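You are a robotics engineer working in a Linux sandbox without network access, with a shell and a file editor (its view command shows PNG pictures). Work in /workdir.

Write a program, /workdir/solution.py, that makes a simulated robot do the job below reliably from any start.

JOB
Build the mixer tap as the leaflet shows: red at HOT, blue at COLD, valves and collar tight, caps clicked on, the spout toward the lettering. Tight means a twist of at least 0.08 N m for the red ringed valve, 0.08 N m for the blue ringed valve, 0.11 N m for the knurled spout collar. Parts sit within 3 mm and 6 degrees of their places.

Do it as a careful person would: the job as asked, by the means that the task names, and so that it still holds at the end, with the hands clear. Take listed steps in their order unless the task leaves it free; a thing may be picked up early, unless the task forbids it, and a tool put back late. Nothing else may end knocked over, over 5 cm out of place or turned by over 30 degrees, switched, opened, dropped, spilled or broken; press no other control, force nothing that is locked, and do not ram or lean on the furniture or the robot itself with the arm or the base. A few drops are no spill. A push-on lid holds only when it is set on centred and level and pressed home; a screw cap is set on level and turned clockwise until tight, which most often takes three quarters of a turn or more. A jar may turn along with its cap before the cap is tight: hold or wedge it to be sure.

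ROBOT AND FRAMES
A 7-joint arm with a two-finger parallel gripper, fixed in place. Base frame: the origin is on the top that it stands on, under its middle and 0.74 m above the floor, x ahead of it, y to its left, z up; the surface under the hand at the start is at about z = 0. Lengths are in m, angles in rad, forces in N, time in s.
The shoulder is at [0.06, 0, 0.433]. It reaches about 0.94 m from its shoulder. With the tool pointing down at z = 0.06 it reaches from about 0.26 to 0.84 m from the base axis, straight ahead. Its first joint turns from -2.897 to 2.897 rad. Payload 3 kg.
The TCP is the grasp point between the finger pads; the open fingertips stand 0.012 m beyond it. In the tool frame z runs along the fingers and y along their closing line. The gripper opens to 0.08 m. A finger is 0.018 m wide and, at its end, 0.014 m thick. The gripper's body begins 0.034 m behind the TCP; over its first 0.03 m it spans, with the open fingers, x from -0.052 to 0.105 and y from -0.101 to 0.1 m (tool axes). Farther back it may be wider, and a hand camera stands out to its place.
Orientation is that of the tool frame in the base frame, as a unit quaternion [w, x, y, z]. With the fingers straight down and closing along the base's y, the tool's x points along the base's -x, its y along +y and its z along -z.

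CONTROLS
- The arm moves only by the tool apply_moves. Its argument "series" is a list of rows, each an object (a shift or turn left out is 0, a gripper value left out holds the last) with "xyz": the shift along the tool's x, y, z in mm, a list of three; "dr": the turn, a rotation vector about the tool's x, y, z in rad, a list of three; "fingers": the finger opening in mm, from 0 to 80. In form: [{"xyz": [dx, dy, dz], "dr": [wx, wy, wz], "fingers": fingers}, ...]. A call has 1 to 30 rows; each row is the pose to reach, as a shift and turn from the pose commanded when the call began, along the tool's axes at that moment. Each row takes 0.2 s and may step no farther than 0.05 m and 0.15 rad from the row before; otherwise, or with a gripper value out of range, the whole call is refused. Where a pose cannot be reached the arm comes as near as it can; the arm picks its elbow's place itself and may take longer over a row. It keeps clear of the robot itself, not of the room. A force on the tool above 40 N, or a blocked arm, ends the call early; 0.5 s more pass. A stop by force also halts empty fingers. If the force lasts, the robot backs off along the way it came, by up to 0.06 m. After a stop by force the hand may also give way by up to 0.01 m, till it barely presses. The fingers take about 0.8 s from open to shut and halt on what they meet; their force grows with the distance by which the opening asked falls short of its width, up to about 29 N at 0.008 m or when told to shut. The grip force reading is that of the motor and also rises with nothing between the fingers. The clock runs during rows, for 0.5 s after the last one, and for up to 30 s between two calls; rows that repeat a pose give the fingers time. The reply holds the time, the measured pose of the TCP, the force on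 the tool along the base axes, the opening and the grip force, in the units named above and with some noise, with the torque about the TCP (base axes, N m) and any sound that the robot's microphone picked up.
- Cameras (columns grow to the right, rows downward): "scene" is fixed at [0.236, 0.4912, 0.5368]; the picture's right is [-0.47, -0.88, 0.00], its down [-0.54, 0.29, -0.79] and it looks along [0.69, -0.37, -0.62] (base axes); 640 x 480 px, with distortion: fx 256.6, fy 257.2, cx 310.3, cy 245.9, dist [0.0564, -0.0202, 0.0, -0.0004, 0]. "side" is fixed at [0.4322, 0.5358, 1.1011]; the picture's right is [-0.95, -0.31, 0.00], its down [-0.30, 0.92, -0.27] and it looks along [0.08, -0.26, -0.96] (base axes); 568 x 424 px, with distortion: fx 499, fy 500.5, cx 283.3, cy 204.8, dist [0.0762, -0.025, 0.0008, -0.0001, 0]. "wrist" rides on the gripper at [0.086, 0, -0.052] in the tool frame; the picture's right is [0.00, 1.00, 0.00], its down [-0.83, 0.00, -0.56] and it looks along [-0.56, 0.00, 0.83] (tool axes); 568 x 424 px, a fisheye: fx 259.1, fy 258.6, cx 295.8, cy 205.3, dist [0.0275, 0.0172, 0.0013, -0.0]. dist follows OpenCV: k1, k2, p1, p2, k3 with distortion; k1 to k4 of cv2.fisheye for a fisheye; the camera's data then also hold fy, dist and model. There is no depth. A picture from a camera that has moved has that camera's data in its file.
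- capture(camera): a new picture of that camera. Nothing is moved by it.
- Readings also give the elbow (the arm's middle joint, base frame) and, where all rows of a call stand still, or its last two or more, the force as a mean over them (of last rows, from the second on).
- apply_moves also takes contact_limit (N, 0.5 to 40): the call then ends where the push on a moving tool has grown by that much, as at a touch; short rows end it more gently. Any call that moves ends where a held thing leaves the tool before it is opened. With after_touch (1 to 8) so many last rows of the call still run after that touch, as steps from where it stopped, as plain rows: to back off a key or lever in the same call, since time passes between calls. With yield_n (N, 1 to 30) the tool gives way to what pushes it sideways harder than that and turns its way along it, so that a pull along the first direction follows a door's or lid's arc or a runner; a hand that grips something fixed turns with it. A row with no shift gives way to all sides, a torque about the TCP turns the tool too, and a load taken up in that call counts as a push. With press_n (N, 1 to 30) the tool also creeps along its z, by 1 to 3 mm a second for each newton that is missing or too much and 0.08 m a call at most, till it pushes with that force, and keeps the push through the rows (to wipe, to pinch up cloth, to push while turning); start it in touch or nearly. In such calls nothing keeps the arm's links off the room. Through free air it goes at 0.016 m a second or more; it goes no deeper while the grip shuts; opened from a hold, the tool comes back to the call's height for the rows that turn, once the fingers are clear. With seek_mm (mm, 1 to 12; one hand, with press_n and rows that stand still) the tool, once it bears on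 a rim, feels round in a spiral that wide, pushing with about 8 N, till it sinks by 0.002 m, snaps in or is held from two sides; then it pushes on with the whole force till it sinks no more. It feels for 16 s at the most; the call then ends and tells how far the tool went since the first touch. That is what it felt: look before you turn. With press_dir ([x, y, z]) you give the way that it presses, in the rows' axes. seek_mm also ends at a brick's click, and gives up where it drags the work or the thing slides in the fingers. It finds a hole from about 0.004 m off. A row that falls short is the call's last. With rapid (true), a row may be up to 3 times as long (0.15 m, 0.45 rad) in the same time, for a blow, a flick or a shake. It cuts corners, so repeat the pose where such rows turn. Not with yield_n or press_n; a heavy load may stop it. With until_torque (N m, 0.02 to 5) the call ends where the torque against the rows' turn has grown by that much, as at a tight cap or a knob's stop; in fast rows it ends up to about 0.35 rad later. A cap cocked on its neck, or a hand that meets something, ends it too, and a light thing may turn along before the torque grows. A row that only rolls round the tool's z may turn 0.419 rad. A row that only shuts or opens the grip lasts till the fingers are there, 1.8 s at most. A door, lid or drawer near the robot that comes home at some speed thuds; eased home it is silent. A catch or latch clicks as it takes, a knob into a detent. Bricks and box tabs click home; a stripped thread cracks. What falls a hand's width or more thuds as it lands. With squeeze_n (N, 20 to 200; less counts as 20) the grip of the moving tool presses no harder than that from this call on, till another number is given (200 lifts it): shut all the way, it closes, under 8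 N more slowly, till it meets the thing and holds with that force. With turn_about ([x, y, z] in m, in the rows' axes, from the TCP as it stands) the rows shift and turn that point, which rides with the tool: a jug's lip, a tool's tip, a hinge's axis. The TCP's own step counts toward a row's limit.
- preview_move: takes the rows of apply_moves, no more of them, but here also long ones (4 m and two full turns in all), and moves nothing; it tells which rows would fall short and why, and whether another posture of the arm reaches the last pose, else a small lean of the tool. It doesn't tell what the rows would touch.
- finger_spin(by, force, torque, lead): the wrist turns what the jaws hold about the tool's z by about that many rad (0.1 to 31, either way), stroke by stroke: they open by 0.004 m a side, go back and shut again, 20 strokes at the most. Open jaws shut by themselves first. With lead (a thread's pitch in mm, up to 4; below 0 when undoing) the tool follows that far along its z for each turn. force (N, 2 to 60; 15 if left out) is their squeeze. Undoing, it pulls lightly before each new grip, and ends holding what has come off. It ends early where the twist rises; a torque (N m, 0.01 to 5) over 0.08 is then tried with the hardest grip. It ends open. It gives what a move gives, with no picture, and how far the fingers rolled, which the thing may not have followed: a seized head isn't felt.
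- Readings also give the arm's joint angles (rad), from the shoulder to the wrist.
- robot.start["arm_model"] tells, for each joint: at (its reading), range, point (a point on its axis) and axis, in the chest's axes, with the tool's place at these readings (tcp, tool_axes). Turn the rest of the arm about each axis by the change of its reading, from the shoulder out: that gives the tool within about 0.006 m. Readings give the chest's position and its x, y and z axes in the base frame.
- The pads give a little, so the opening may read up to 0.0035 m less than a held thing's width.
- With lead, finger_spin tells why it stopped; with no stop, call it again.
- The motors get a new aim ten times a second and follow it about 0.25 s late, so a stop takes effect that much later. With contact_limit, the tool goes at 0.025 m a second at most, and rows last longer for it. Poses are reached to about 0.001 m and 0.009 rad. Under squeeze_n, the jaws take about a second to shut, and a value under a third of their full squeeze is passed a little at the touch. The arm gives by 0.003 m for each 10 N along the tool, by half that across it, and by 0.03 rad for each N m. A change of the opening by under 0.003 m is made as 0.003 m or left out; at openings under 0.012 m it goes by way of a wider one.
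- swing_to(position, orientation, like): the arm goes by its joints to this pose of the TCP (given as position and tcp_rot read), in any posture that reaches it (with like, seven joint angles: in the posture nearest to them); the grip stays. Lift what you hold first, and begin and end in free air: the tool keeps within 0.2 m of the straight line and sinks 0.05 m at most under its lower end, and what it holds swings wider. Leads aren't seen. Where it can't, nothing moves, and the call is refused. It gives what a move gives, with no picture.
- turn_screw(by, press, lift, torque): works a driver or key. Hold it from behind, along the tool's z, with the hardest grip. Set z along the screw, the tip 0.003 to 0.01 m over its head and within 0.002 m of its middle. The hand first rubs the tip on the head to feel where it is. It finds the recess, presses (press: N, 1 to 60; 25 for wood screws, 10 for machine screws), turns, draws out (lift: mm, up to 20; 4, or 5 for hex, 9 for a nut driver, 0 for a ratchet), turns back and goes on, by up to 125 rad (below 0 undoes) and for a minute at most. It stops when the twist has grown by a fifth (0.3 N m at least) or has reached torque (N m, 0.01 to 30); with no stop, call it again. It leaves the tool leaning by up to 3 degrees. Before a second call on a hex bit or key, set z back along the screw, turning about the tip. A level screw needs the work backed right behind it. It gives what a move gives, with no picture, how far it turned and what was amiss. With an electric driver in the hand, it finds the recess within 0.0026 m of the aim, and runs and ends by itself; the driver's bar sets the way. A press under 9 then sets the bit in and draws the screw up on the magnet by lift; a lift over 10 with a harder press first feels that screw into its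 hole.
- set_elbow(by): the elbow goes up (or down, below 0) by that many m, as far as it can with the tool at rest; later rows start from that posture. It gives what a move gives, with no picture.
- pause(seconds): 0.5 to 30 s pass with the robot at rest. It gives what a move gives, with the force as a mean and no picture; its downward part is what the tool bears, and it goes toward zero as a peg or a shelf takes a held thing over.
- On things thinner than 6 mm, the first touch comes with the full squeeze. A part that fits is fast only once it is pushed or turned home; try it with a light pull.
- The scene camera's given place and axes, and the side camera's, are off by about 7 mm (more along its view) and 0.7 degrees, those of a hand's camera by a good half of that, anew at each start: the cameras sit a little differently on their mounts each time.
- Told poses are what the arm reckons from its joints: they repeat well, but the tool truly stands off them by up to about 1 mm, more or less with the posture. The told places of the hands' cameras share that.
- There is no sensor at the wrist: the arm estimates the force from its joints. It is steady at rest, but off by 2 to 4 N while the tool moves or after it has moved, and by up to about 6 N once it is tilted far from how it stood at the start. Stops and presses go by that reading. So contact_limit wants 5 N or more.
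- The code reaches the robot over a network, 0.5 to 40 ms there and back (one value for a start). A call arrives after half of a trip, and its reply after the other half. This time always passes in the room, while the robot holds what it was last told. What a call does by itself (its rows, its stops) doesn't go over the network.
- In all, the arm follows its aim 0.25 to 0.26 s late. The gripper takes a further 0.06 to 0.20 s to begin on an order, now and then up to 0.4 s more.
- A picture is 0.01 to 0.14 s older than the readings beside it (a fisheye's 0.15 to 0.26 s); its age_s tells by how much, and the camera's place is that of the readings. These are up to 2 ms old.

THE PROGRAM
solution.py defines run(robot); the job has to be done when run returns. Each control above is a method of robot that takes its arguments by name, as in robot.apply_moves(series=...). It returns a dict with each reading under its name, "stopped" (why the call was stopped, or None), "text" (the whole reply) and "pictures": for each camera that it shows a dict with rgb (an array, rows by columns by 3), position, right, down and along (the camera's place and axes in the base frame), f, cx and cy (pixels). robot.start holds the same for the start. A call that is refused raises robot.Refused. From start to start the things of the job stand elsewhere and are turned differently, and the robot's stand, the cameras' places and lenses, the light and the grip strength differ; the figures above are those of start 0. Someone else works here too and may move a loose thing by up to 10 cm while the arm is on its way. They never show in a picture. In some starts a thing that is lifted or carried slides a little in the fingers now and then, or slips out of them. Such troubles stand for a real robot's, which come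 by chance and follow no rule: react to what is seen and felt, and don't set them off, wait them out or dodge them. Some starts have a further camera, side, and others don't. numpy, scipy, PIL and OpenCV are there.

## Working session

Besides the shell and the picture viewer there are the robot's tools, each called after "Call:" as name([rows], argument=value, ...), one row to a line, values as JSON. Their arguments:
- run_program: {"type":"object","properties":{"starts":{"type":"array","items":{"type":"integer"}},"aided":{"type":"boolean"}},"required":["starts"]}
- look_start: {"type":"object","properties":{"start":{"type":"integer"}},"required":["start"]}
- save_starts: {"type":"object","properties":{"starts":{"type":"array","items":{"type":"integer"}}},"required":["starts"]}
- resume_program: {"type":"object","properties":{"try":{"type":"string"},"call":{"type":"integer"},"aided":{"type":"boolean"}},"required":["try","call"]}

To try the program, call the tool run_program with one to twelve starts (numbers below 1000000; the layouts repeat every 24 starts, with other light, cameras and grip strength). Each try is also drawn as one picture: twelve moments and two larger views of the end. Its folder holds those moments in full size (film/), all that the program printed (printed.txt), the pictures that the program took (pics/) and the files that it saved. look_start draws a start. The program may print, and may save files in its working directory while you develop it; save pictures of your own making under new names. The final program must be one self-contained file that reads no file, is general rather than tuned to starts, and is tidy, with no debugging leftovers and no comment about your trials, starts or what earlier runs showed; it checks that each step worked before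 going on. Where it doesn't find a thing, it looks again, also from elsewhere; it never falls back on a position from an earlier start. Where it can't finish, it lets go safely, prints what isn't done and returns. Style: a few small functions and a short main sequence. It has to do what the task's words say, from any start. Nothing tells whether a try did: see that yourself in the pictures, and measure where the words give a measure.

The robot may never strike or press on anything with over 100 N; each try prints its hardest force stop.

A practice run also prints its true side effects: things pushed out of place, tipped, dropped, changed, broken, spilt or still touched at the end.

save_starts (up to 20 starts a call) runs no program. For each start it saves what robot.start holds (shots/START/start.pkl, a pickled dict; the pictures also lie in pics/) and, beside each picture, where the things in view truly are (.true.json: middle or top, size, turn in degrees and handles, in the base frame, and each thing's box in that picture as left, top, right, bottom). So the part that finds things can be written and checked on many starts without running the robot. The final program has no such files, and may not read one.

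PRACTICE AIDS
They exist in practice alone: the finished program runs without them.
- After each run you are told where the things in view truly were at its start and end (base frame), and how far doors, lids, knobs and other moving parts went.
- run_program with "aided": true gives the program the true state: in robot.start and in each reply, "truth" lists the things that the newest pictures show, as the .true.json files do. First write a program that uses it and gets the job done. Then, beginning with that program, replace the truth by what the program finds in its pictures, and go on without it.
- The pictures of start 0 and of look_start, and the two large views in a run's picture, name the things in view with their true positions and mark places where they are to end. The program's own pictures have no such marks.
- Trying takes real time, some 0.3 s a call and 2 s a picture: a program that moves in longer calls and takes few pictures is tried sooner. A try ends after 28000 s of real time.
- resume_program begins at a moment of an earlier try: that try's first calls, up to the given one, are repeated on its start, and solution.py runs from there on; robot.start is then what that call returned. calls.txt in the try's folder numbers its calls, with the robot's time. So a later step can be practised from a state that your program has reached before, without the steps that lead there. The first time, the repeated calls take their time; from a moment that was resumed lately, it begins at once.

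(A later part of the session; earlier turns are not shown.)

```bash
cd /workdir && cat src/d_plan.py
```

```text
# ---------------------------------------------------------------- choosing grasps

@dataclass
class Reach:
    """A way for the hand to get at a part or at its place."""
    cost: float = np.inf
    grasp: Grasp = None
    tool: np.ndarray = None
    hover: np.ndarray = None
    opening: float = 0.0


def best_reach(arm, solid, thing, grasps, rise=55.0, straight=False, turns=None, then=lambda grasp: 0.0):
    """The best way to get at a thing among all else that is solid, with one of some grasps.

    The hand comes from straight above or, unless straight is set, along its fingers.
    What a grasp will cost later on is told by then(grasp).
    """
    parts = thing.pose @ spins(turns or thing.kind.symmetry)
    tools = np.array([parts @ grasp.tool for grasp in grasps]).reshape(-1, 4, 4)
    owners = np.repeat(grasps, len(parts))
    kept = np.flatnonzero(apply(tools, PALM_POINTS[::3])[..., 2].min(1) > 2)
    shut = apply(tools[kept], finger_points(np.array([grasp.width for grasp in owners[kept]])))
    kept = kept[(shut[..., 2].min(1) > 1.5) & (distance(solid, shut, 1).min(1) > -0.5)]
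    best = Reach()
    if not len(kept):
        return best
    joints, costs = arm.postures(tools[kept])
    costs += 0.12 * abs(joints - arm.joints).max(1) + [grasp.cost for grasp in owners[kept]]
    floors = costs + tightness(arm.body_gap(solid + thing.solid, tools[kept], joints), 12)
    then = functools.lru_cache(None)(then)
    for index in np.argsort(floors):
        if floors[index] >= best.cost:
            break
        tool, grasp = tools[kept[index]], owners[kept[index]]
        for way in [UP] if straight or tool[2, 2] < -0.99 else [UP, -tool[:3, 2]]:
            path = pose(np.outer([0, 0.1, 0.25, 0.45, 0.7, 1], rise * way))
            openings = np.minimum(grasp.width + np.array([16, 9, 5]), 80)
            fingers = distance(solid, apply((path @ tool)[:, None], finger_points(openings)), 6).min((0, 2))
            tight = tightness(fingers, 6) + [0, 0.7, 1.5]
            if floors[index] + tight.min() < best.cost:
                body = arm.body_gap(solid + thing.solid, path @ tool, np.tile(joints[index], (6, 1))).min()
                load = distance(solid, apply(path, thing.points), 1).min(1)
                cost = costs[index] + tight.min() + tightness(body, 12)
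                if (straight or load.min() > min(load[0], 0) - 2.5) and cost < best.cost and cost + then(grasp) < best.cost:
                    best = Reach(cost + then(grasp), grasp, tool, path[-1] @ tool, openings[tight.argmin()])
    return best


def landing(kind, grasp):
    """How best to set a held part on the table: the cost, the rest that it falls into and its pose when let go."""
    back = -grasp.tool[:3, 2]
    facing = spin(-np.arctan2(back[1], back[0]))
    hand = apply(facing @ grasp.tool, np.vstack([finger_points(grasp.width), PALM_POINTS]))
    options = [(np.inf, None, None)]
    for (rank, tilt), error in itertools.product(enumerate(kind.tilts), (0, -4, 4, -8, 8, -12, 12)):
        place = kind.resting(tilt + error)
        drop = max(3 - apply(place, hand)[:, 2].min(), 0)
        if drop < 4:
            options.append((20 * rank + abs(error) / 4 + drop, kind.resting(tilt) @ facing, lift(drop) @ place @ facing))
    return min(options, key=lambda option: option[0])


def fingertip_reaches(arm, solid, top):
    """The easiest tool poses that set the shut fingertips on a point, with their costs."""
    roll, pitch, x, y = grid(np.radians((0, -10, 10, -20, 20, -30, 30)), np.radians(np.arange(-42, 43, 7)), (0, -4, 4), (0, -9, 9)).T
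    lowest = np.column_stack([9 * np.sign(pitch) + x, 14 * np.sign(roll) + y, 12 + 0 * x])
    tips = pose(turn=np.column_stack([roll, pitch, 0 * roll])) @ leaning(0) @ pose(-lowest)
    extra = 4 * (roll ** 2 + pitch ** 2) + 0.4 * (roll != 0) + 0.4 * (pitch != 0) + abs(x) / 5 + abs(y) / 15
    sound = (roll == 0) | (x == 0) & (y == 0)
    tools, extra = (pose(top) @ spins(24)[:, None] @ tips[sound]).reshape(-1, 4, 4), np.tile(extra[sound], 24)
    costs = extra + arm.costs(solid, tools, 0)
    tools, extra, costs = (values[np.argsort(costs)[:200]] for values in (tools, extra, costs))
    costs = np.maximum(costs, extra + arm.costs(solid, lift(40) @ tools, 0))
    order = np.argsort(costs)[:min(np.isfinite(costs).sum(), 50)]
    return tools[order], extra[order], costs[order]


def best_slide(arm, solid, thing, then):
    """The best way to slide a thing out of a corner under the fingertips: a reach, and the slide itself.

    What it will cost to grip the thing afterward is told by then(thing).
    """
    top = apply(thing.pose, (27 if thing.kind in VALVES else thing.kind.height / 2) * UP[None])[0]
    top[2] = thing.points[:, 2].max() - 0.8 * (thing.kind in VALVES)
    moves = grid(np.arange(16) * np.pi / 8, (0, 12, 25, 45, 70, 100), (0, -0.2, 0.2, -0.4, 0.4) if thing.lies else (0,))
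    heading, length, twist = moves[(moves[:, 1] > 0) | (moves[:, 0] == 0)].T
    shifts = np.column_stack([np.cos(heading), np.sin(heading), 0 * heading]) * length[:, None]
    shares = np.linspace(0, 1, 10)[:, None, None]
    paths = pose(top + shares * shifts, shares * np.outer(twist, UP)) @ pose(-top)
    gaps = distance(solid, apply(paths, thing.points), 3).min(-1)
    around = apply(paths[-1], np.vstack([thing.points[::9], top + np.outer([40, 70, 100], UP).repeat(8, axis=0)]))
    gains = np.sqrt(np.maximum(distance(solid, around, 110), 0)).mean(1)
    gains -= gains[0] + length / 400 + abs(twist) / 10
    rolling = norm(np.cross(shifts, thing.pose[:3, 2]), axis=1) / 25 * (thing.kind in VALVES)    # a hexagon may tip up and jam
    free = np.flatnonzero((gaps.min(0) > min(gaps[0, 0], 1) - 1) & (length + abs(twist) > 0))
    tools, extra, at_start = fingertip_reaches(arm, solid, top)
    options = []
    for index in sorted(free, key=lambda index: rolling[index] / 3 - gains[index])[:80 * bool(len(tools))]:
        costs = np.max([at_start] + [extra + arm.costs(solid, step @ tools, 0) for step in paths[3::3, index]], axis=0)
        if np.isfinite(costs.min()):
            after = min(then(Thing(thing.kind, paths[-1, index] @ thing.pose)), 20 if gains[index] > 0.1 else np.inf)
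            tool = tools[costs.argmin()]
            options.append((Reach(costs.min() + after + rolling[index] + 0.1 * len(options), None, tool, lift(40) @ tool), paths[-1, index]))
            if min(reach.cost for reach, _ in options) < 4 + len(options) / 2:
                break
    return min(options, key=lambda option: option[0].cost, default=(Reach(), None))


def view_from(arm, world, point, range_, avoid=(), subject=None, heading=None, slant=0.0):
    """Put the hand's camera where it sees a point from above, from a side other than those to avoid."""
    solid = world.solid()
    yaw, lean, aside, far = grid(np.arange(16) * np.pi / 8, (-0.5, -0.25, 0, 0.25), (0.1, 0.35, 0.6), (1, 1.4, 1.9)).T
    offsets = np.column_stack([np.sin(aside), 0 * aside, np.cos(aside)]) * (range_ * far)[:, None]
    hands = pose(offsets, np.outer(lean, (0, 1, 0))) @ pose(turn=(np.pi, 0, 0)) @ pose(-CAMERA[:3, 3])
    tools = pose(point) @ spin(yaw) @ hands
    eyes = (tools @ CAMERA)[:, :3, 3]
    joints, strain = arm.postures(tools)
    cost = strain + 0.3 * abs(joints - arm.joints).max(1) + 3 * lean ** 2 + (2 + 20 * slant) * (aside - slant) ** 2 + 4 * (far - 1)
    cost += np.where(aside + lean > 0.7, np.inf, 0)
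    if heading is not None:
        cost += 4 * (1 - np.cos(yaw - heading))
    for eye in avoid:
        cost += 8 * np.maximum(1 - norm(eyes - eye, axis=1) / (0.7 * range_), 0)
    best = np.inf, None
    marks = point[None] if subject is None else apply(subject.pose, subject.kind.points[::5])
    others = world.solid(subject)
    for index in np.argsort(cost):
        if cost[index] >= best[0]:
            break
        tool = tools[index:index + 1]
        if min(arm.body_gap(solid, tool, joints[index:index + 1])[0], gap(solid, apply(tool, finger_points(80)))[0]) > 15:
            total = cost[index] + 12 * hidden(others, marks + 2 * UP, eyes[index]).mean()
            best = min(best, (total, tool[0]), key=lambda option: option[0])
    if best[1] is None:
        raise Trouble("no place to look from")
    arm.travel(solid, best[1], opening=80)
```

```bash
cd /workdir && cat src/f_job.py
```

```text
# ---------------------------------------------------------------- the job

@dataclass(eq=False)
class Step:
    """A part and where it goes; the heights are those of its foot."""
    kind: Kind
    x: float
    clear: float                  # it passes over all that is there
    entry: float                  # it meets its seat
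    rest: float                   # it has slid on as far as it goes by itself
    home: float                   # it is screwed or pressed home
    torque: float = 0.0           # N m
    y: float = 0.0
    turn: float = 0.0

    def __str__(self):
        return self.kind.name + {HOT: " at HOT", COLD: " at COLD"}.get(self.x, "")


STAGES = [[Step(RED_VALVE, HOT, 74, 74, 60, 54, 0.16), Step(BLUE_VALVE, COLD, 74, 74, 60, 54, 0.16)],
          [Step(SHROUD, x, 123, 102, 74, 74) for x in (HOT, COLD)],
          [Step(HANDLE, x, 123, 123, 98, 98) for x in (HOT, COLD)],
          [Step(RED_CAP, HOT, 123, 123, 118, 116), Step(BLUE_CAP, COLD, 123, 123, 118, 116)],
          [Step(BUSH, 0, 79, 79, 51, 50)],
          [Step(COLLAR, 0, 90, 90, 74, 68, 0.22)],
          [Step(SPOUT, 0, 95, 95, 65, 65, turn=-np.pi / 2)]]
SPOUT_TO_RACK = Step(SPOUT, SPOUT_HOLE[0], RACK_TOP, RACK_TOP, SPOUT_HOLE[2], SPOUT_HOLE[2], y=SPOUT_HOLE[1])
PITCH = 2.0                       # of the threads
BACK_OFF = lift(-34)              # takes the fingers off the spout


class Fitter:
    """Picks the parts up and fits them."""

    def __init__(self, robot):
        self.arm, self.world = Arm(robot), World()
        self.eyes = Eyes(self.arm, self.world)
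        self.seated = {}

    def seat(self, step, height):
        return self.world.tap @ pose((step.x, step.y, height), step.turn * UP)

    def placing(self, step, grasp, *without):
        """The best reach that sets a part on its seat with a given grasp. The spout may go in askew, to be swivelled."""
        solid, is_spout = self.world.solid(*without), step.kind is SPOUT
        for turn in sorted(np.arange(-3, 3.1, 0.5), key=abs) if is_spout else (0,):
            part = Thing(step.kind, self.seat(step, step.rest) @ spin(turn))
            reach = best_reach(self.arm, solid, part, [grasp], step.clear + 22 - step.rest, True)
            if reach.grasp and (not is_spout or self.arm.costs(solid, (reach.tool @ BACK_OFF)[None], reach.opening)[0] < np.inf):
                return replace(reach, cost=reach.cost + 6 * abs(turn))
        return Reach()

    def picking(self, step, thing, *without):
        """The best reach for a part with a grasp that it can be fitted with."""
        return best_reach(self.arm, self.world.solid(thing, *without), thing, thing.kind.grasps, straight=thing.kind is SPOUT,
                          then=lambda grasp: self.placing(step, Grasp(grasp.tool, grasp.width), thing, *without).cost)

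    def holding(self, thing, *without):
        """The best reach for a part that is only to be moved, or to be turned toward its handiest rest."""
        solid = self.world.solid(thing, *without)
        if thing.upright or not thing.rank:
            return best_reach(self.arm, solid, thing, thing.kind.grasps if thing.upright else thing.kind.holds)
        return best_reach(self.arm, solid, thing, thing.kind.holds,
                          then=lambda grasp: landing(thing.kind, grasp)[0] / 2.5 - 8 * (thing.rank - 1))

    def effort(self, step, thing, *without):
        """What the first grip on a part will cost."""
        return (self.picking(step, thing, *without) if thing.upright else self.holding(thing, *without)).cost

    def approach(self, thing, reach):
        """Go to a reach's hover and look; the shift by which the thing lies off its planned place."""
        planned = replace(thing)
        self.arm.travel(self.world.solid(), reach.hover, reach.opening)
        if not self.eyes.refit(thing) or shifted(thing.kind, planned.pose, thing.pose) > (14 if thing.kind is SPOUT else 4):
            raise Trouble(f"the {thing.kind.name} is not where it was")
        return pose(thing.middle - planned.middle) if thing.kind.symmetry > 1 else thing.pose @ inv(planned.pose)

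    def grip(self, thing, reach):
        """Shut the fingers on a thing; the hover that they came from."""
        arm = self.arm
        shift = self.approach(thing, reach)
        tool, hover = shift @ reach.tool, shift @ reach.hover
        arm.settle(hover, within=0.7)
        touched = arm.line(tool, contact_limit=9)["stopped"] and not arm.is_at(tool, 2.5)
        if not touched:
            arm.settle(tool, within=0.7)
            arm.fingers(0)
        print("DBG grip", thing.kind.name, round(arm.width, 1), reach.grasp.width, "cost", round(reach.cost, 1), "tilt", round(np.degrees(np.arccos(min(1, -arm.tool[2, 2])))), np.round(arm.joints, 1))
        if touched or not -6 < arm.width - reach.grasp.width < 2.5:
            arm.fingers(reach.opening)
            arm.line(hover)
            raise Trouble(f"the fingers did not get round the {thing.kind.name}")
        arm.grasp = inv(thing.pose) @ arm.tool
        if abs(arm.grasp[2, 1]) < 0.5:
            centre = apply(inv(arm.grasp), np.array([[*reach.grasp.tool[:2, 3] * (thing.kind is SPOUT), arm.grasp[2, 3]]]))[0]
            arm.grasp = arm.grasp @ pose((0, centre[1], 0))
        arm.held, arm.held_width = thing, arm.width
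        self.world.things.remove(thing)
        return hover

    def take(self, thing, reach):
        """Grip a thing and lift it."""
        hover = self.grip(thing, reach)
        self.arm.line(lift(5) @ self.arm.tool)
        self.arm.line(lift(5) @ hover)
        if thing.kind is not SPOUT:
            self.eyes.in_hand(self.eyes.look())

    def let_go(self, opening, away):
        arm, thing = self.arm, self.arm.held
        thing.pose, arm.held = arm.load, None
        self.world.things.append(thing)
        arm.fingers(opening)
        arm.line(away)
        return thing

    def set_aside(self, then=lambda thing: 0.0):
        """Lay the held thing on a free spot; what it will cost to grip it there is told by then(thing)."""
        arm, kind, solid = self.arm, self.arm.held.kind, self.world.solid()
        if kind is SPOUT:
            return self.stand_spout(SPOUT_TO_RACK)
        grasp = Grasp(arm.grasp, arm.width + 1.5)
        _, rest, release = landing(kind, grasp)
        spots = apply(self.world.tap, grid(np.arange(-280, 281, 40), np.arange(-200, 81, 40), [0]))
        room = distance(solid, spots + 10 * UP, 110)
        order = np.argsort(abs(norm(spots - arm.points[0] * [1, 1, 0], axis=1) - 480) / 5 - room)
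        options = []
        for spot, yaw in itertools.product(spots[order[:4 * (rest is not None)]], np.arange(8) * np.pi / 4):
            reach = best_reach(arm, solid, Thing(kind, pose(spot, yaw * UP) @ release), [grasp], 45, True, turns=1)
            if reach.grasp:
                laid = Thing(kind, pose(spot, yaw * UP) @ rest)
                options.append((reach.cost + min(then(laid), 50), reach, laid))
                if len(options) >= 6 and min(option[0] for option in options) < 6:
                    break
        if not options:
            raise Trouble(f"there is no room to put the {kind.name} down")
        _, reach, laid = min(options, key=lambda option: option[0])
        arm.travel(solid, reach.hover)
        self.eyes.in_hand(self.eyes.look())
        hand = apply(arm.tool, np.vstack([finger_points(arm.width), PALM_POINTS])) - 2 * UP
        arm.lower(np.vstack([apply(arm.load, kind.points), hand])[:, 2].min())
        print("DBG laid", kind.name, np.round(laid.middle), round(np.degrees(np.arccos(arm.load[2, 2]))), round(apply(arm.load, kind.points)[:, 2].min(), 1))
        self.let_go(reach.opening, reach.hover).pose = laid.pose

    def slide(self, thing, reach, move):
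        """Drag a thing along the table under the shut fingertips."""
        arm = self.arm
        shift = self.approach(thing, reach)
        tool = shift @ reach.tool
        arm.settle(lift(6) @ tool, within=0.7)
        arm.line(lift(-9) @ tool, stride=2, contact_limit=5)
        if arm.tool[2, 3] < tool[2, 3] + 4:
            arm.line(lift(-3) @ arm.tool)
            arm.line(shift @ move @ inv(shift) @ arm.tool, stride=4, contact_limit=16)
            thing.pose = move @ thing.pose
        print("DBG slid", np.round(arm.tool[:3, 3] - tool[:3, 3], 1), np.round((move @ tool - tool)[:3, 3], 1))
        arm.line(lift(40) @ arm.tool)

    def find(self, step):
        """A loose part for a step, just seen from close by."""
        world, eyes = self.world, self.eyes
        for attempt in range(4):
            for _ in range(4):
                loose = world.loose(step.kind)
                if not loose:
                    break
                thing = max(loose, key=lambda thing: (thing.score > SURE, step.x * (inv(world.tap) @ thing.pose)[0, 3]))
                slant = 0.0 if thing.kind in VALVES else 0.35
                first = eyes.look_at(thing.middle, 150, subject=thing, slant=slant)
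                eyes.update(first)
                if thing in world.things and (thing.score < SURE + 0.1 or thing.kind in world.upset):
                    eyes.update(first + eyes.look_at(thing.middle, 150, subject=thing, slant=slant, avoid=[view.eye for view in first]))
                print("DBG found", thing.kind.name, round(thing.score, 2), np.round(thing.middle), thing.rank)
                if thing in world.loose(step.kind):
                    return thing
            eyes.search(step.kind, attempt)
        raise Trouble(f"the {step.kind.name} is nowhere to be seen")

    def fetch(self, step, patience):
        """Get the step's part into the hand, with a grasp that lets it be fitted, by moves no costlier than the patience."""
        for _ in range(6):
            thing = self.find(step)
            pick = self.picking(step, thing)
            hold = Reach() if thing.upright else self.holding(thing)
            print("DBG plan", round(pick.cost, 1), round(hold.cost, 1))
            if pick.cost < min(hold.cost + 6, 9):
                return self.take(thing, pick)
            if hold.cost > 6 and self.make_room(step, thing, min(pick.cost, hold.cost, patience)):
                continue
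            if pick.cost < min(hold.cost + 6, patience):
                return self.take(thing, pick)
            if hold.cost > patience:
                break
            self.take(thing, hold)
            self.set_aside(lambda laid: (self.holding(laid) if laid.rank else self.picking(step, laid)).cost)
        raise Trouble(f"there is no room to grip the {step.kind.name}")

    def make_room(self, step, thing, cost):
        """Move a neighbour away or slide the thing out, if that makes it easier to grip than it is."""
        world = self.world
        others = [other for other in world.things if other is not thing and not other.fitted and other.kind is not SPOUT]
        for other in sorted(others, key=lambda other: norm(other.middle - thing.middle))[:2]:
            if self.effort(step, thing, other) < min(cost - 3, 6):
                self.eyes.update(self.eyes.look_at(other.middle, 150, subject=other))
                hold = self.holding(other)
                if other in world.things and hold.cost < min(cost - 3, 7):
                    self.take(other, hold)
                    self.set_aside()
                    return True
        if thing.kind in VALVES and abs(thing.pose[2, 2]) > 0.1:
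            return False
        reach, move = best_slide(self.arm, world.solid(thing), thing, lambda slid: self.effort(step, slid, thing))
        print("DBG slide plan", round(reach.cost, 1))
        if reach.cost + 1 < cost:
            self.slide(thing, reach, move)
        return reach.cost + 1 < cost

    def push(self, force, **options):
        down = self.arm.tool[:3, :3].T @ -UP
        return self.arm.do("apply_moves", series=[{}] * 8, press_n=force, press_dir=down.tolist(), **options)

    def insert(self, step):
        """Set the held part on its seat; the reach that it went in by."""
        arm, eyes, slender = self.arm, self.eyes, step.kind is SPOUT
        for attempt in range(12 if slender else 5):
            reach, arm.heard = self.placing(step, Grasp(arm.grasp, arm.width + 1.5)), ""
            if not reach.grasp:
                raise Trouble(f"the {step.kind.name} cannot be fitted the way it is held")
            if slender:
                eyes.spout_in_hand(reach.hover)
            arm.travel(self.world.solid(), reach.hover @ inv(reach.grasp.tool) @ arm.grasp)
            picture = eyes.look()
            if not slender:
                eyes.in_hand(picture)
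            if shifted(step.kind, inv(reach.grasp.tool), inv(arm.grasp)) > (15 if slender else 4):
                continue
            seat = eyes.aim(picture) @ inv(self.world.tap) @ reach.tool @ inv(reach.grasp.tool)
            if slender:
                seat = pose(2.6 * max(attempt - 1, 0) ** 0.5 * spin(2.4 * attempt)[:3, 0]) @ seat
            for height in sorted({step.clear, step.entry}, reverse=True):
                arm.settle(lift(height + 4 - step.rest) @ seat @ arm.grasp, inv(arm.grasp)[:3, 3])
            arm.lower(arm.load[2, 3] - seat[2, 3] + (4 if slender else 1.5), stride=3)
            print("DBG foot", np.round(inv(seat)[:3] @ arm.load[:, 3], 1), "tilt", round(np.degrees(np.arccos(min(1, -arm.tool[2, 2])))), np.round(arm.joints, 1))
            if arm.load[2, 3] > seat[2, 3] + 2.5 and attempt and not slender:
                reply = self.push(9, seek_mm=3)
                print("DBG seek", np.round(inv(seat)[:3] @ arm.load[:, 3], 1), reply["stopped"])
            if not slender:
                eyes.in_hand(eyes.look())
            if -4.5 < arm.load[2, 3] - seat[2, 3] < (14 if slender else 2.5):
                return reach
            arm.line(lift(step.clear + 22 - arm.load[2, 3]) @ arm.tool)
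        raise Trouble(f"the {step.kind.name} does not go on")

    def click(self, step):
        """Press the held cap on, unless it was heard to snap as it was set on."""
        for force in (14, 22, 30):
            if "snap" not in self.arm.heard:
                self.push(force)
        print("DBG heard", self.arm.heard, round(self.arm.load[2, 3], 1))
        if "snap" not in self.arm.heard:
            raise Trouble(f"the {step.kind.name} does not click on")

    def tighten(self, step, thing):
        """Screw a part that stands on its thread down tight."""
        arm, solid = self.arm, self.world.solid(thing)
        grip, width = (29, 42) if step.kind is COLLAR else (36.5, 24)
        tools = lift(grip) @ self.seat(step, step.rest) @ spins(24) @ leaning(0)
        costs = sum(np.minimum(arm.costs(solid, lift(step.home - step.rest) @ tools @ spin(stroke), width + 14), 30)
                    for stroke in (-1.05, -0.5, 0, 0.5, 1.05))
        tool = tools[np.argmin(costs)]
        arm.travel(self.world.solid(), lift(40) @ tool, opening=width + 14)
        tool = self.eyes.aim(self.eyes.look()) @ inv(self.world.tap) @ tool
        arm.line(tool, contact_limit=9)
        sunk, tight = 0.0, False
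        for _ in range(6):
            arm.settle(lift(-sunk) @ tool)
            reply = arm.do("finger_spin", by=11, force=15, torque=step.torque, lead=PITCH)
            print("DBG spin", round(costs.min(), 1), reply.get("fingers rolled"), reply.get("strokes"), reply["stopped"], np.round(arm.tool[2, 3] - grip, 1), np.round(arm.joints, 1))
            tight = "torque asked" in (reply["stopped"] or "")
            if tight:
                break
            sunk = min(sunk + PITCH * reply.get("fingers rolled", 0) / (2 * np.pi), step.rest - step.home)
            arm.line(lift(-sunk) @ tool)
        arm.line(lift(46) @ arm.tool)
        if not tight:
            raise Trouble(f"the {step.kind.name} does not get tight")

    def stand_spout(self, step):
        """Set the held spout in its hole and draw the hand back."""
        reach = self.insert(step)
        self.let_go(reach.opening, self.arm.tool @ BACK_OFF).pose = reach.tool @ inv(reach.grasp.tool) @ SPOUT_SAG

    def swivel(self, spout, seat, angle):
        """Turn the seated spout by an angle."""
        arm, solid = self.arm, self.world.solid(spout)
        arc = seat @ spin(np.linspace(0, angle, 12)) @ inv(seat)
        reach = best_reach(arm, solid, spout, SPOUT.holds, straight=True,
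                           then=lambda grasp: arm.costs(solid, arc @ spout.pose @ grasp.tool, 36).max())
        if not reach.grasp:
            raise Trouble("there is no room to swivel the spout")
        self.grip(spout, reach)
        arm.follow(arc @ arm.tool)
        self.let_go(reach.opening, lift(40) @ arm.tool)

    def fit_spout(self, step):
        """Set the spout in the tap, and swivel it till it is seen to point at the lettering."""
        seat = self.seat(step, step.home)
        for _ in range(10):
            spout = self.eyes.find_spout()
            place = inv(seat) @ spout.pose
            angle = -np.arctan2(*place[1::-1, 0])
            print("DBG swivel", round(np.degrees(angle), 1), np.round(place[:3, 3], 1), np.round(np.degrees(turn_of(place)), 1))
            if not spout.upright or norm(place[:2, 3]) > 12 or place[2, 3] > 3:
                reach = self.picking(step, spout)
                if not reach.grasp:
                    raise Trouble("the spout lies where it cannot be gripped")
                self.take(spout, reach)
                self.stand_spout(step)
            elif abs(angle) > 0.03:
                self.swivel(spout, seat, np.clip(angle, -0.8, 0.8))
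            else:
                return
        raise Trouble("the spout does not point at the lettering")

    def put_on(self, step):
        """Set the held part on its seat and let go of it."""
        reach = self.insert(step)
        if step.kind in CAPS:
            self.click(step)
        thing = self.let_go(reach.opening, lift(20 * (step.kind in VALVES)) @ reach.hover)
        thing.pose, thing.fitted = reach.tool @ inv(reach.grasp.tool), True
        return thing

    def fit(self, step, patience):
        """Do a step, or what is left of it."""
        print("DBG ==", step, self.arm.wait()["clock"])
        if step.kind is SPOUT:
            return self.fit_spout(step)
        if step not in self.seated:
            self.fetch(step, patience)
            self.seated[step] = self.put_on(step)
        thing = self.seated[step]
        if step.torque:
            self.tighten(step, thing)
        thing.pose = lift(step.home - thing.pose[2, 3]) @ thing.pose
        proud = self.eyes.height_of(thing)
        if proud > 2.2:
            thing.pose, thing.fitted = lift(min(proud, 15)) @ thing.pose, False
            del self.seated[step]
            raise Trouble(f"the {step} is not home")

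    def recover(self):
        """Get the hand empty and clear."""
        if self.arm.held:
            self.set_aside()
        self.arm.fingers(min(self.arm.width + 14, 80))
        self.arm.line(lift(30) @ self.arm.tool)

    def build(self, todo):
        """Do the steps of one stage, the one whose part is easiest to get at first."""
        todo.sort(key=lambda step: min((self.holding(thing).cost for thing in self.world.loose(step.kind)), default=np.inf))
        failures = 0
        while todo:
            try:
                if failures:
                    self.recover()
                self.fit(todo[0], patience=12 if failures < 2 else 40)
                todo.pop(0)
                failures = 0
            except SETBACKS as trouble:
                print("DBG fault", __import__("traceback").format_exc()) if not isinstance(trouble, Trouble) else 0
                failures += 1
                if failures == 8:
                    raise
                print("Trying again:", trouble)
                self.world.upset.add(todo[0].kind)
                if failures % 3 == 0 and todo[0].kind is not SPOUT:
                    self.world.forget(todo[0].kind)
                todo.reverse()


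def run(robot):
    fitter, stages = Fitter(robot), [list(stage) for stage in STAGES]
    try:
        fitter.eyes.find_all()
        for stage in stages:
            fitter.build(stage)
        print("The tap is built.")
    except SETBACKS as trouble:
        print(f"Stopped: {trouble}. Not done:", ", ".join(str(step) for stage in stages for step in stage))
        with contextlib.suppress(*SETBACKS):
            fitter.recover()
```

```bash
cd /workdir && cat src/e_pic.py src/e_see.py
```

```text
# ---------------------------------------------------------------- reading pictures

def ramp(value, low, high):
    return np.clip((value - low) / (high - low), 0, 1)


def blur(image, sigma):
    return cv2.GaussianBlur(image, (0, 0), sigma)


def sample(image, pixels):
    pixels = pixels.astype(np.float32)
    return cv2.remap(image, pixels[..., 0], pixels[..., 1], cv2.INTER_LINEAR)


def hues(rgb):
    """The logarithms of red and of blue over green."""
    image = blur(rgb.astype(np.float32), 0.8) + 4
    return np.log(image[..., [0, 2]] / image[..., 1:2])


class Picture:
    """A picture of the hand's camera, with maps of its paints and of the directions of its edges."""

    def __init__(self, data, mount, green, width):
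        self.lens = data
        self.told = pointing(1000 * np.array(data["position"]), data["along"], data["right"])
        self.pose = self.told @ mount
        jaw = box(-12, 12, width / 2 - 0.5, width / 2 + 17, -10, 14) + box(-13, 13, width / 2, width / 2 + 30, -34, -10)
        self.hand = moved(self.told @ inv(CAMERA), jaw + moved(spin(np.pi), jaw) + box(-40, 28, -110, 110, -60, -30))
        self.tone = blur(data["rgb"].astype(np.float32), 0.7)
        red, blue = np.moveaxis(hues(data["rgb"]) - green, -1, 0)
        off_plain = np.minimum(np.hypot(red - 0.26, blue - 0.1), np.hypot(red - 0.16, blue - 0.23))
        self.paint = np.stack([ramp(np.hypot(red, blue), 0.19, 0.09), ramp(off_plain, 0.2, 0.1),
                               ramp(red + 0.5 * np.minimum(blue, 0), 0.55, 0.85), ramp(blue - red, 0.15, 0.4),
                               ramp(-blue, 0.3, 0.5) * ramp(red, 0.1, 0.3) * ramp(red, 1.0, 0.8)], axis=-1)
        dy, dx = np.gradient(np.log(self.tone + 15), axis=(0, 1))
        energy = (dx ** 2 + dy ** 2).sum(-1, keepdims=True) + 0.05 ** 2
        self.grain = np.stack([(dx ** 2 - dy ** 2).sum(-1), 2 * (dx * dy).sum(-1)], axis=-1) / energy

    @property
    def eye(self):
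        return self.pose[:3, 3]

    def project(self, points, camera=None):
        camera = self.pose if camera is None else camera
        local = (points - camera[:3, 3]) @ camera[:3, :3]
        off_axis = norm(local[..., :2], axis=-1, keepdims=True) + 1e-9
        angle = np.arctan2(off_axis, local[..., 2:])
        bent = angle * np.polyval([*self.lens["dist"][3::-1], 1], angle ** 2)
        return local[..., :2] * bent / off_axis * [self.lens["f"], self.lens["fy"]] + [self.lens["cx"], self.lens["cy"]]

    def hit(self, pixels, height):
        """Where the rays of some pixels meet a level plane."""
        flat = (np.array(pixels, float) - [self.lens["cx"], self.lens["cy"]]) / [self.lens["f"], self.lens["fy"]]
        bent = angle = norm(flat, axis=-1, keepdims=True) + 1e-9
        for _ in range(6):
            angle = bent / np.polyval([*self.lens["dist"][3::-1], 1], angle ** 2)
        rays = np.concatenate([flat / bent * np.sin(angle), np.cos(angle)], axis=-1) @ self.pose[:3, :3].T
        return self.eye + rays * (height - self.eye[2]) / np.minimum(rays[..., 2:], -0.02)

    def shows(self, points, solid=()):
        """Which points lie in the picture, with neither the hand nor a solid in front."""
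        pixels = self.project(points)
        size = np.array(self.tone.shape[1::-1])
        inside = ((pixels > 4) & (pixels < size - 5)).all(-1) & (norm(pixels - size / 2, axis=-1) < 0.47 * size[0])
        if inside.any():
            inside[inside] = ~hidden(self.hand + list(solid), points[inside], self.eye)
        return inside

    def normals(self, marks):
        pixels = self.project(marks)
        along = pixels[:, 1] - pixels[:, 0]
        return pixels[:, 0], along[:, ::-1] * [1, -1] / (norm(along, axis=1, keepdims=True) + 1e-12)

    def edge_match(self, marks, shifts, spread=1.0):
        """For each shift of some marks, how many of them lie on edges that run their way."""
        x, y = self.normals(marks)[1].T
        grain = sample(blur(self.grain, spread), self.project(marks[:, 0] + shifts[:, None]))
        return (grain * np.column_stack([x * x - y * y, 2 * x * y])).sum((1, 2))

    def edges_near(self, marks, reach):
        """The nearest clear edge across each mark: where it is, its normal, and whether there is one."""
        pixels, normals = self.normals(marks)
        steps = np.arange(-reach - 1, reach + 1.01, 0.25)
        tones = sample(self.tone, pixels[:, None] + steps[:, None] * normals[:, None])
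        slopes, steps = norm(tones[:, 4:] - tones[:, :-4], axis=2), steps[2:-2]
        peak = np.clip(np.argmax(slopes * np.exp(-0.5 * (steps / reach) ** 2), axis=1), 2, len(steps) - 3)
        before, top, after = (slopes[np.arange(len(peak)), peak + k] for k in (-2, 0, 2))
        offset = steps[peak] + 0.5 * np.clip(0.5 * (before - after) / (before - 2 * top + after - 1e-6), -1, 1)
        return pixels + offset[:, None] * normals, normals, (top > 5) & (top > 0.97 * np.maximum(before, after))

    def blobs(self, mask, smallest, largest):
        """The middles of a mask's patches that have about a part's size (mm^2)."""
        _, _, stats, middles = cv2.connectedComponentsWithStats(mask.astype(np.uint8))
        spots = self.hit(middles[1:], 10)
        areas = stats[1:, cv2.CC_STAT_AREA] * (norm(spots - self.eye, axis=1) / self.lens["f"]) ** 2
        return middles[1:][(areas > smallest) & (areas < largest) & (stats[1:, cv2.CC_STAT_AREA] > 5)]

    def bare(self, solid):
        """The mask of the pixels that see the table's plane past the hand and a solid."""
        height, width = self.tone.shape[:2]
        spots = self.hit(np.mgrid[1:width:3, 1:height:3].T, 0)
        free = self.shows(spots.reshape(-1, 3), solid).reshape(spots.shape[:2])
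        return cv2.resize(cv2.erode(free.astype(np.uint8), None), (width, height), interpolation=cv2.INTER_NEAREST) > 0


def visible_lines(picture, kind, place, solid):
    marks = kind.lines(apply(inv(place), picture.eye[None])[0])
    return marks[picture.shows(apply(place, marks[:, 0]), solid + moved(place, kind.solid))]


def match(pictures, kind, place, solid, shifts=np.zeros((1, 3)), spread=1.0, painted=True):
    """How well a part, shifted from a pose in each of several ways, fits the pictures' edges and paints (0 to 1)."""
    edges, marked = np.zeros(len(shifts)), 12.0
    paints, dabbed = np.zeros((5, len(shifts))), np.zeros(5)
    for picture in pictures:
        marks = apply(place, visible_lines(picture, kind, place, solid))
        dabs = apply(place, kind.dabs)
        sight = (picture.eye - dabs) / norm(picture.eye - dabs, axis=1, keepdims=True)
        normals = kind.normals @ place[:3, :3].T
        facing = (normals * sight).sum(1)
        mirrors_table = kind.chrome & (2 * facing * normals[:, 2] - sight[:, 2] < 0.3)
        seen = (facing > 0.35) & ~mirrors_table & picture.shows(dabs, solid + moved(place, kind.solid))
        weight = (150 / max(norm(picture.eye - place[:3, 3]), 150)) ** 2
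        if len(marks):
            edges += weight * picture.edge_match(marks, shifts, spread)
            marked += weight * len(marks)
            for paint in set(kind.paints[seen]):
                points = dabs[seen & (kind.paints == paint)] + shifts[:, None]
                paints[paint] += weight * sample(picture.paint[..., paint], picture.project(points)).sum(1)
                dabbed[paint] += weight * points.shape[1]
    shares = [(paints[paint] + 0.5 * kind.chrome) / (dabbed[paint] + 1) for paint in set(kind.paints)]
    if not painted or kind is SPOUT:
        shares = [0.8]
    return np.sqrt(np.maximum(edges / marked, 0) * np.prod(shares, axis=0) ** (1 / len(shares)))


def hunt(pictures, kind, places, solid, shifts, spread=1.5):
    """The best match among some poses and shifts of a part."""
    best = Thing(kind, places[0])
    for place in places:
        scores = match(pictures, kind, place, solid, shifts, spread)
        if scores.max() > best.score:
            best = Thing(kind, pose(shifts[scores.argmax()]) @ place, score=scores.max())
    return best


def adjust(misses, spreads, values, scale):
    """Least squares that shrug off misses beyond a scale (pixels); each value is expected within its spread of 0."""
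    for _ in range(3):
        miss = misses(values * spreads)
        slopes = np.array([misses((values + 1e-3 * unit) * spreads) - miss for unit in np.eye(len(values))]) / 1e-3
        weighted = slopes / (1 + (miss / scale) ** 2)
        values = values - np.linalg.solve(weighted @ slopes.T + np.eye(len(values)), weighted @ miss + values)
    return values


def edge_misses(picture, marks, place, reach):
    """A function of a thing's and the camera's pose: how far its marks lie from the edges found near them."""
    if not len(marks):
        return lambda *_: np.empty(0)
    found, normals, clear = picture.edges_near(apply(place, marks), reach)
    return lambda new, camera=None: ((picture.project(apply(new, marks[:, 0]), camera) - found) * normals).sum(1)[clear]


def refine(pictures, lines, place, pivot, spreads, reaches=(3, 2, 1.5)):
    """Shift and turn a pose about a pivot's axes till the marks that lines(picture, pose) gives lie on edges."""
    def placed(change):
        return pivot @ pose(change[:3], change[3:]) @ inv(pivot) @ place

    values, spreads = np.zeros(6), np.array(spreads, float)
    for reach in reaches:
        now = placed(values * spreads)
        views = [edge_misses(picture, lines(picture, now), now, reach) for picture in pictures]
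        values = adjust(lambda change: np.concatenate([view(placed(change)) for view in views]), spreads, values, reach / 3)
    return placed(values * spreads)


# ---------------------------------------------------------------- finding things

SURE, LIKELY = 0.42, 0.25         # scores of a match


def level_shifts(reach, step):
    shifts = grid(*[np.arange(-reach, reach + 0.01, step)] * 2, [0])
    return shifts[norm(shifts, axis=1) <= reach + 0.01]


def table_hue(rgb):
    """The hue of the green table in a picture, or None if too little of it shows."""
    hue = hues(rgb)
    red, blue = hue[..., 0], hue[..., 1]
    green = (red < -0.1) & (blue < -0.02) & (red + blue < -0.22) & (abs(red - blue) < 0.25)
    return np.median(hue[green], axis=0) if green.mean() > 0.05 else None


def tap_lines(picture, tap, solid=()):
    return FIXTURE_LINES[picture.shows(apply(tap, FIXTURE_LINES[:, 0]), moved(tap, FIXTURE) + list(solid))]


def shift_tap(picture, tap, reach):
    """The tap's pose near a guess as one picture has it, and how well it fits there."""
    marks = tap_lines(picture, tap)
    if len(marks) < 80:
        return tap, 0.0
    shifts = np.vstack([level_shifts(reach, 2) + height * UP for height in np.arange(-12, 13, 4)])
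    tap = pose(shifts[picture.edge_match(apply(tap, marks), shifts, 2).argmax()]) @ tap
    tap = refine([picture], tap_lines, tap, tap, [6, 6, 6, 0.01, 0.01, 0.04], (5, 3, 2))
    marks = tap_lines(picture, tap)
    return tap, picture.edge_match(apply(tap, marks), np.zeros((1, 3)))[0] / max(len(marks), 80)


def spot_tap(picture):
    """The tap's pose from the red and the blue dot on its plate, or None."""
    best = None, 0.4
    dots = [picture.hit(picture.blobs(picture.paint[..., paint] > 0.5, 60, 900), PLATE_TOP) for paint in (RED, BLUE)]
    for red, blue in itertools.product(*dots):
        if abs(norm(blue - red) - norm(DOTS[1] - DOTS[0])) < 15:
            guess = pose((red + blue) / 2, np.arctan2(*(blue - red)[1::-1]) * UP) @ pose(-DOTS.mean(0))
            best = max(best, shift_tap(picture, guess, 6), key=lambda option: option[1])
    return None if best[0] is None else pose(best[0][:3, 3] * [1, 1, 0], np.arctan2(*best[0][1::-1, 0]) * UP)


def calibrate(pictures, tap):
    """The tap's pose and the camera's true seat on the hand, from pictures taken from several sides."""
    def solved(change):
        return tap @ pose((*change[:2], 0), change[2] * UP), pose(change[3:6], change[6:])

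    values, spreads = np.zeros(9), np.array([20, 20, 0.05, 6, 6, 8, 0.01, 0.01, 0.01])
    fits = [(picture, *shift_tap(picture, tap, 22)) for picture in pictures]
    views = [(picture, edge_misses(picture, tap_lines(picture, own), own, 1.5)) for picture, own, score in fits if score > 0.4]
    if len(views) < 3:
        raise Trouble("the tap does not show clearly")
    for scale in (20, 5, 1.5, 0.5):
        values = adjust(lambda change: np.concatenate([view(solved(change)[0], picture.told @ solved(change)[1])
                                                       for picture, view in views]), spreads, values, scale)
    return solved(values * spreads)


def spot_leaflet(pictures, tap):
    """The leaflet's pose: pale along its foot, with the green table before and beside it."""
    xs, depths = np.linspace(-200, 200, 21), np.linspace(5, 50, 5)
    pale = apply(LEAFLET_LEAN, np.vstack([grid(xs, [0], [6]), grid([-204, 204], [0], depths)]))
    green = np.vstack([grid(xs, [-6], [0]), grid([-218, 218], depths - 5, [0])])
    shifts = grid(np.arange(-420, 221, 6), np.arange(165, 310, 5), [0]) @ tap[:3, :3].T
    tables = [picture.paint[..., GREEN] * picture.bare(moved(tap, FIXTURE)) for picture in pictures]
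    best = 0, None
    for yaw in np.arange(-0.4, 0.41, 0.04):
        place = tap @ spin(yaw)
        shares = []
        for points in (pale, green):
            points = apply(place, points) + shifts[:, None]
            shares.append(np.max([sample(table, p.project(points)) for table, p in zip(tables, pictures)], axis=0))
        scores = (1 - shares[0]).mean(1) * shares[1].mean(1)
        best = max(best, (scores.max(), pose(shifts[scores.argmax()]) @ place), key=lambda option: option[0])
    if best[0] < 0.4:
        return None
    edges = apply(LEAFLET_LEAN, np.vstack([stroke((-210, 0, 0), (210, 0, 0), 6)]
                                          + [stroke((x, 0, 0), (x, 0, 120), 6) for x in (-210, 210)]))
    return refine(pictures, lambda picture, at: edges[picture.shows(apply(at, edges[:, 0]), moved(tap, FIXTURE))],
                  best[1], best[1], [8, 8, 0, 0, 0, 0.03], (6, 4, 2))


def rests(kind, upset):
    """The poses in which a part may rest on a level top, each with a point on its axis that it may be noticed by."""
    if kind in VALVES:
        lying = [pointing((0, 0, max(10.5, 8 * np.cos(up))), (np.cos(up), 0, np.sin(up)), UP) for up in (0, 0.6)]
        return [(pose(), 36)] + [(turn @ rest, height) for rest, height in zip(lying + lying[:1], (36, 36, 3)) for turn in spins(24)]
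    return [(turn @ kind.resting(tilt), kind.height / 2 if tilt else kind.height - 4)
            for tilt in kind.tilts if kind in upset or not tilt for turn in spins(24)[:24 if tilt == 90 else 6 if kind is HANDLE else 1]]


def identify(pictures, picture, spot, level, kinds, upset, solid, reach=8):
    """The parts that may explain what one of some pictures shows at a spot, if they rest at some level."""
    options, pixel = [], picture.project(spot)
    for kind in kinds:
        for rest, height in rests(kind, upset):
            point = apply(rest, height * UP[None])[0]
            place = pose(picture.hit(pixel, point[2] + level) - point) @ rest
            if picture.shows(apply(place, height * UP[None]), solid)[0] and distance(solid, apply(place, kind.points)).min() > 1 - reach:
                options.append(hunt([picture], kind, [place], solid, level_shifts(reach, 2)))
    options = sorted(options, key=lambda thing: -thing.score)[:6 if set(kinds) & upset else 3]
    return [polish(pictures, thing, solid) for thing in options if thing.score > 0.15]


def recognise(pictures, thing, upset, solid):
    """What some close pictures show in the place of a thing: the thing itself, or one that it was mistaken for."""
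    options = [polish(pictures, thing, solid)]
    if thing.kind not in VALVES:
        kinds = next(kinds for kinds in PAINTED.values() if thing.kind in kinds)
        others = identify(pictures, pictures[-1], options[0].middle, thing.points[:, 2].min(),
                          [kind for kind in kinds if kind not in VALVES], upset, solid)
        options += [other for other in others if other.score > SURE and other.merit > options[0].merit + 0.015]
    return max(options, key=lambda option: option.merit)


def polish(pictures, thing, solid):
    """The thing's pose fitted to the edges in some pictures, with its score there."""
    kind = thing.kind
    pictures = [picture for picture in pictures if picture.shows(thing.points[::5]).mean() > 0.4]
    if not pictures:
        return Thing(kind, thing.pose)
    if kind is SPOUT and thing.upright:
        pivot = place = hunt(pictures, kind, thing.pose @ spin(np.arange(-0.3, 0.31, 0.02)), solid, level_shifts(2, 1)).pose
        spreads = [1, 1, 1, 0.015, 0.03, 0.03]
    else:
        place = hunt(pictures, kind, [thing.pose], solid, level_shifts(4, 1.5)).pose
        leaning = kind in VALVES and thing.lies and abs(place[2, 2]) > 0.1
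        pivot = pointing(Thing(kind, place).middle, UP, place[:3, 2 if thing.lies else 0])
        spreads = [3, 3, 3 * leaning, 0, 0.2 * leaning, 0.15 * (thing.lies or kind.symmetry < 24)]
    place = refine(pictures, lambda picture, at: visible_lines(picture, kind, at, solid), place, pivot, spreads)
    return Thing(kind, place, score=match(pictures, kind, place, solid)[0],
                 marks=max(len(visible_lines(picture, kind, place, solid)) for picture in pictures))


def sort_out(pictures, world):
    """The parts that some pictures show besides the known ones, the surest first."""
    solid = world.solid()
    options = [Thing(kind, world.tap @ pose(hole)) for kind in VALVES for hole in RACK_HOLES]
    for thing in options:
        thing.score = match(pictures, thing.kind, thing.pose, solid)[0]
    for paint, kinds in PAINTED.items():
        patches, tried = [], []
        for picture in pictures:
            if paint == PLAIN:
                pixels = picture.blobs(blur((1 - picture.paint[..., GREEN]) * picture.bare(solid), 1.5) > 0.5, 200, 3000)
            else:
                pixels = picture.blobs(picture.paint[..., paint] > 0.5, 20, 900)
            patches += [(picture, spot) for spot in picture.hit(pixels, 12)]
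        for picture, spot in sorted(patches, key=lambda patch: norm((patch[1] - patch[0].eye) * [2, 2, 1])):
            sure = sum((thing.solid for thing in options if thing.score > SURE), [])
            if sum(norm(spot - old) < 10 for old in tried) < 2 and not hidden(sure, spot[None] - 8 * UP, picture.eye)[0]:
                if norm(spot - picture.eye) < 1.7 * picture.eye[2]:
                    found = identify(pictures, picture, spot, 0, kinds, world.upset, solid)
                    options += found
                    tried += [spot] * bool(found)
    things = []
    for thing in sorted(options, key=lambda thing: -thing.merit):
        if thing.score > LIKELY and not any(overlap(thing, other) for other in things + world.things):
            things.append(thing)
    return things


def search_tops(pictures, world, kind):
    """A list with the part of a kind that lies on the tap's plate, body or rack, if there is one."""
    solid, options = world.solid(), []
    tops = [grid(np.arange(-140, 141, 35), (-47, 47), [PLATE_TOP]), grid((-140, 140), [0], [PLATE_TOP]),
            grid((-45, 45), [0], [50]), grid(np.arange(-50, 171, 36), [135], [RACK_TOP])]
    for top in apply(world.tap, np.vstack(tops)):
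        views = [picture for picture in pictures if picture.shows(top[None] + 10 * UP, solid)[0]]
        if views:
            picture = min(views, key=lambda view: norm(view.eye - top))
            options += identify(pictures, picture, top + 10 * UP, top[2], [kind], world.upset, solid, reach=24)
    options = [thing for thing in options if thing.score > SURE and distance(solid, thing.points).min() > -3]
    return sorted(options, key=lambda thing: -thing.merit)[:1]


def overlap(one, other):
    axis = np.outer(np.linspace(0.1, 0.9, 7) * one.kind.height, UP)
    return distance(other.solid, apply(one.pose, axis)).min() < 1


def fallen_spouts(pictures, world):
    """The likeliest readings of the spout lying flat, where it is not green along its middle but green beside it."""
    xs, ys = np.arange(-800, 800, 4), np.arange(-700, 600, 4)
    spots = apply(world.tap, grid(xs, ys, [15]))
    weights = [picture.shows(spots, world.solid()) * (200 / norm(spots - picture.eye, axis=1)) ** 4 for picture in pictures]
    greens = [sample(picture.paint[..., GREEN], picture.project(spots.reshape(len(xs), -1, 3))).ravel() for picture in pictures]
    table = (np.multiply(weights, greens).sum(0) + 1e-4) / (np.sum(weights, axis=0) + 3e-4)
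    table = table.reshape(len(xs), -1).astype(np.float32)
    marks = np.vstack([stroke(a, b, 20) for a, b in zip(SPOUT_PATH, SPOUT_PATH[1:])])
    across = np.cross(marks[:, 1] - marks[:, 0], (0, 1, 0))
    across *= 24 / norm(across, axis=1, keepdims=True)
    options = []
    for turn, side in itertools.product(spins(60), (-1, 1)):
        rest = turn @ pose(14 * UP, (0, np.radians(91), 0)) @ spin(side * np.pi / 2)
        left, middle, right = (np.mean([np.roll(table, -cell, (0, 1)) for cell in np.round(points[:, :2] / 4).astype(int)], axis=0)
                               for points in (apply(rest, marks[:, 0] + offset * across) for offset in (-1, 0, 1)))
        scores = left * right * (1 - middle) ** 2
        place = pose(spots[scores.argmax()] - 15 * UP - world.tap[:3, 3]) @ world.tap @ rest
        if scores.max() > 0.1 and distance(world.solid(), apply(place, marks[:, 0])).min() > 0:
            options.append(Thing(SPOUT, place, score=scores.max()))
    return sorted(options, key=lambda spout: -spout.score)[:3]


def spot_spout(pictures, world):
    """The spout as some pictures may show it: standing in the rack or the tap, or lying on the table."""
    solid = world.solid()
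    options = [polish(pictures, hunt(pictures, SPOUT, world.tap @ pose(hole) @ spins(48) @ SPOUT_SAG, solid, level_shifts(3, 3), 3), solid)
               for hole in (SPOUT_HOLE, SPOUT_SEAT)]
    options += sorted((polish(pictures, spout, solid) for spout in fallen_spouts(pictures, world)), key=lambda spout: spout.score)[-1:]
    print("DBG spouts", [round(spout.score, 2) for spout in options])
    return sorted((spout for spout in options if spout.score > SURE - 0.04), key=lambda spout: -spout.score)


def spot_flange(picture, tool, grasp):
    """The grasp by which the spout hangs, from the outline of its flange before a plain ground, and how clear that is."""
    rim, place = apply(spins(48), np.array([[1.0, 0, 0]]))[:, 0], tool @ inv(grasp)
    rim = rim[picture.shows(apply(place, 14 * rim + 31 * UP), moved(place, SPOUT.solid))]
    if not len(rim):
        return grasp, 0.0
    turns = grid(np.arange(-0.04, 0.041, 0.002), np.arange(-0.15, 0.151, 0.002), [0])
    places = tool @ pose(turn=turns) @ inv(grasp)
    bands = np.log([sample(picture.tone + 15, picture.project(apply(places, radius * rim + 31 * UP))) for radius in (12.5, 14.5, 16.5, 18.5)])
    inside, _, outside, beyond = np.minimum(norm(bands - bands[1], axis=-1), 0.3).mean(-1)
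    scores = inside - outside - beyond / 2 - 0.1 * norm(turns, axis=1)

    def flange(view, at):
        marks = visible_lines(view, SPOUT, at, [])
        return marks[marks[:, 0, 2] < 43]

    return inv(refine([picture], flange, places[scores.argmax()], tool, [0, 0, 0, 0.01, 0.01, 0], (1.5, 1.5))) @ tool, scores.max() / 0.3


def spot_held(picture, kind, tool, grasp, solid):
    """The grasp by which a part now sits in the fingers, near the one last known, and how well that matches."""
    shifts = grid(np.arange(-9, 9.1, 0.75), (-1, 0, 1), np.arange(-9, 12.1, 0.75))
    best, painted = (-1, None), kind in VALVES + CAPS
    for tilt in np.arange(-4, 5) * (0.02 if kind is SPOUT else 0.08):
        place = tool @ pose(turn=(0, tilt, 0)) @ inv(grasp)
        scores = match([picture], kind, place, solid, shifts @ tool[:3, :3].T, painted=painted)
        scores -= 0.03 * np.log1p(norm(shifts, axis=1)) + 0.15 * np.sqrt(abs(tilt))
        best = max(best, (scores.max(), pose(tool[:3, :3] @ shifts[scores.argmax()]) @ place), key=lambda option: option[0])
    place = refine([picture], lambda view, at: visible_lines(view, kind, at, solid), best[1], tool, [1, 1, 1, 0.01, 0.015, 0.01])
    return inv(place) @ tool, match([picture], kind, place, solid, painted=painted)[0]
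```

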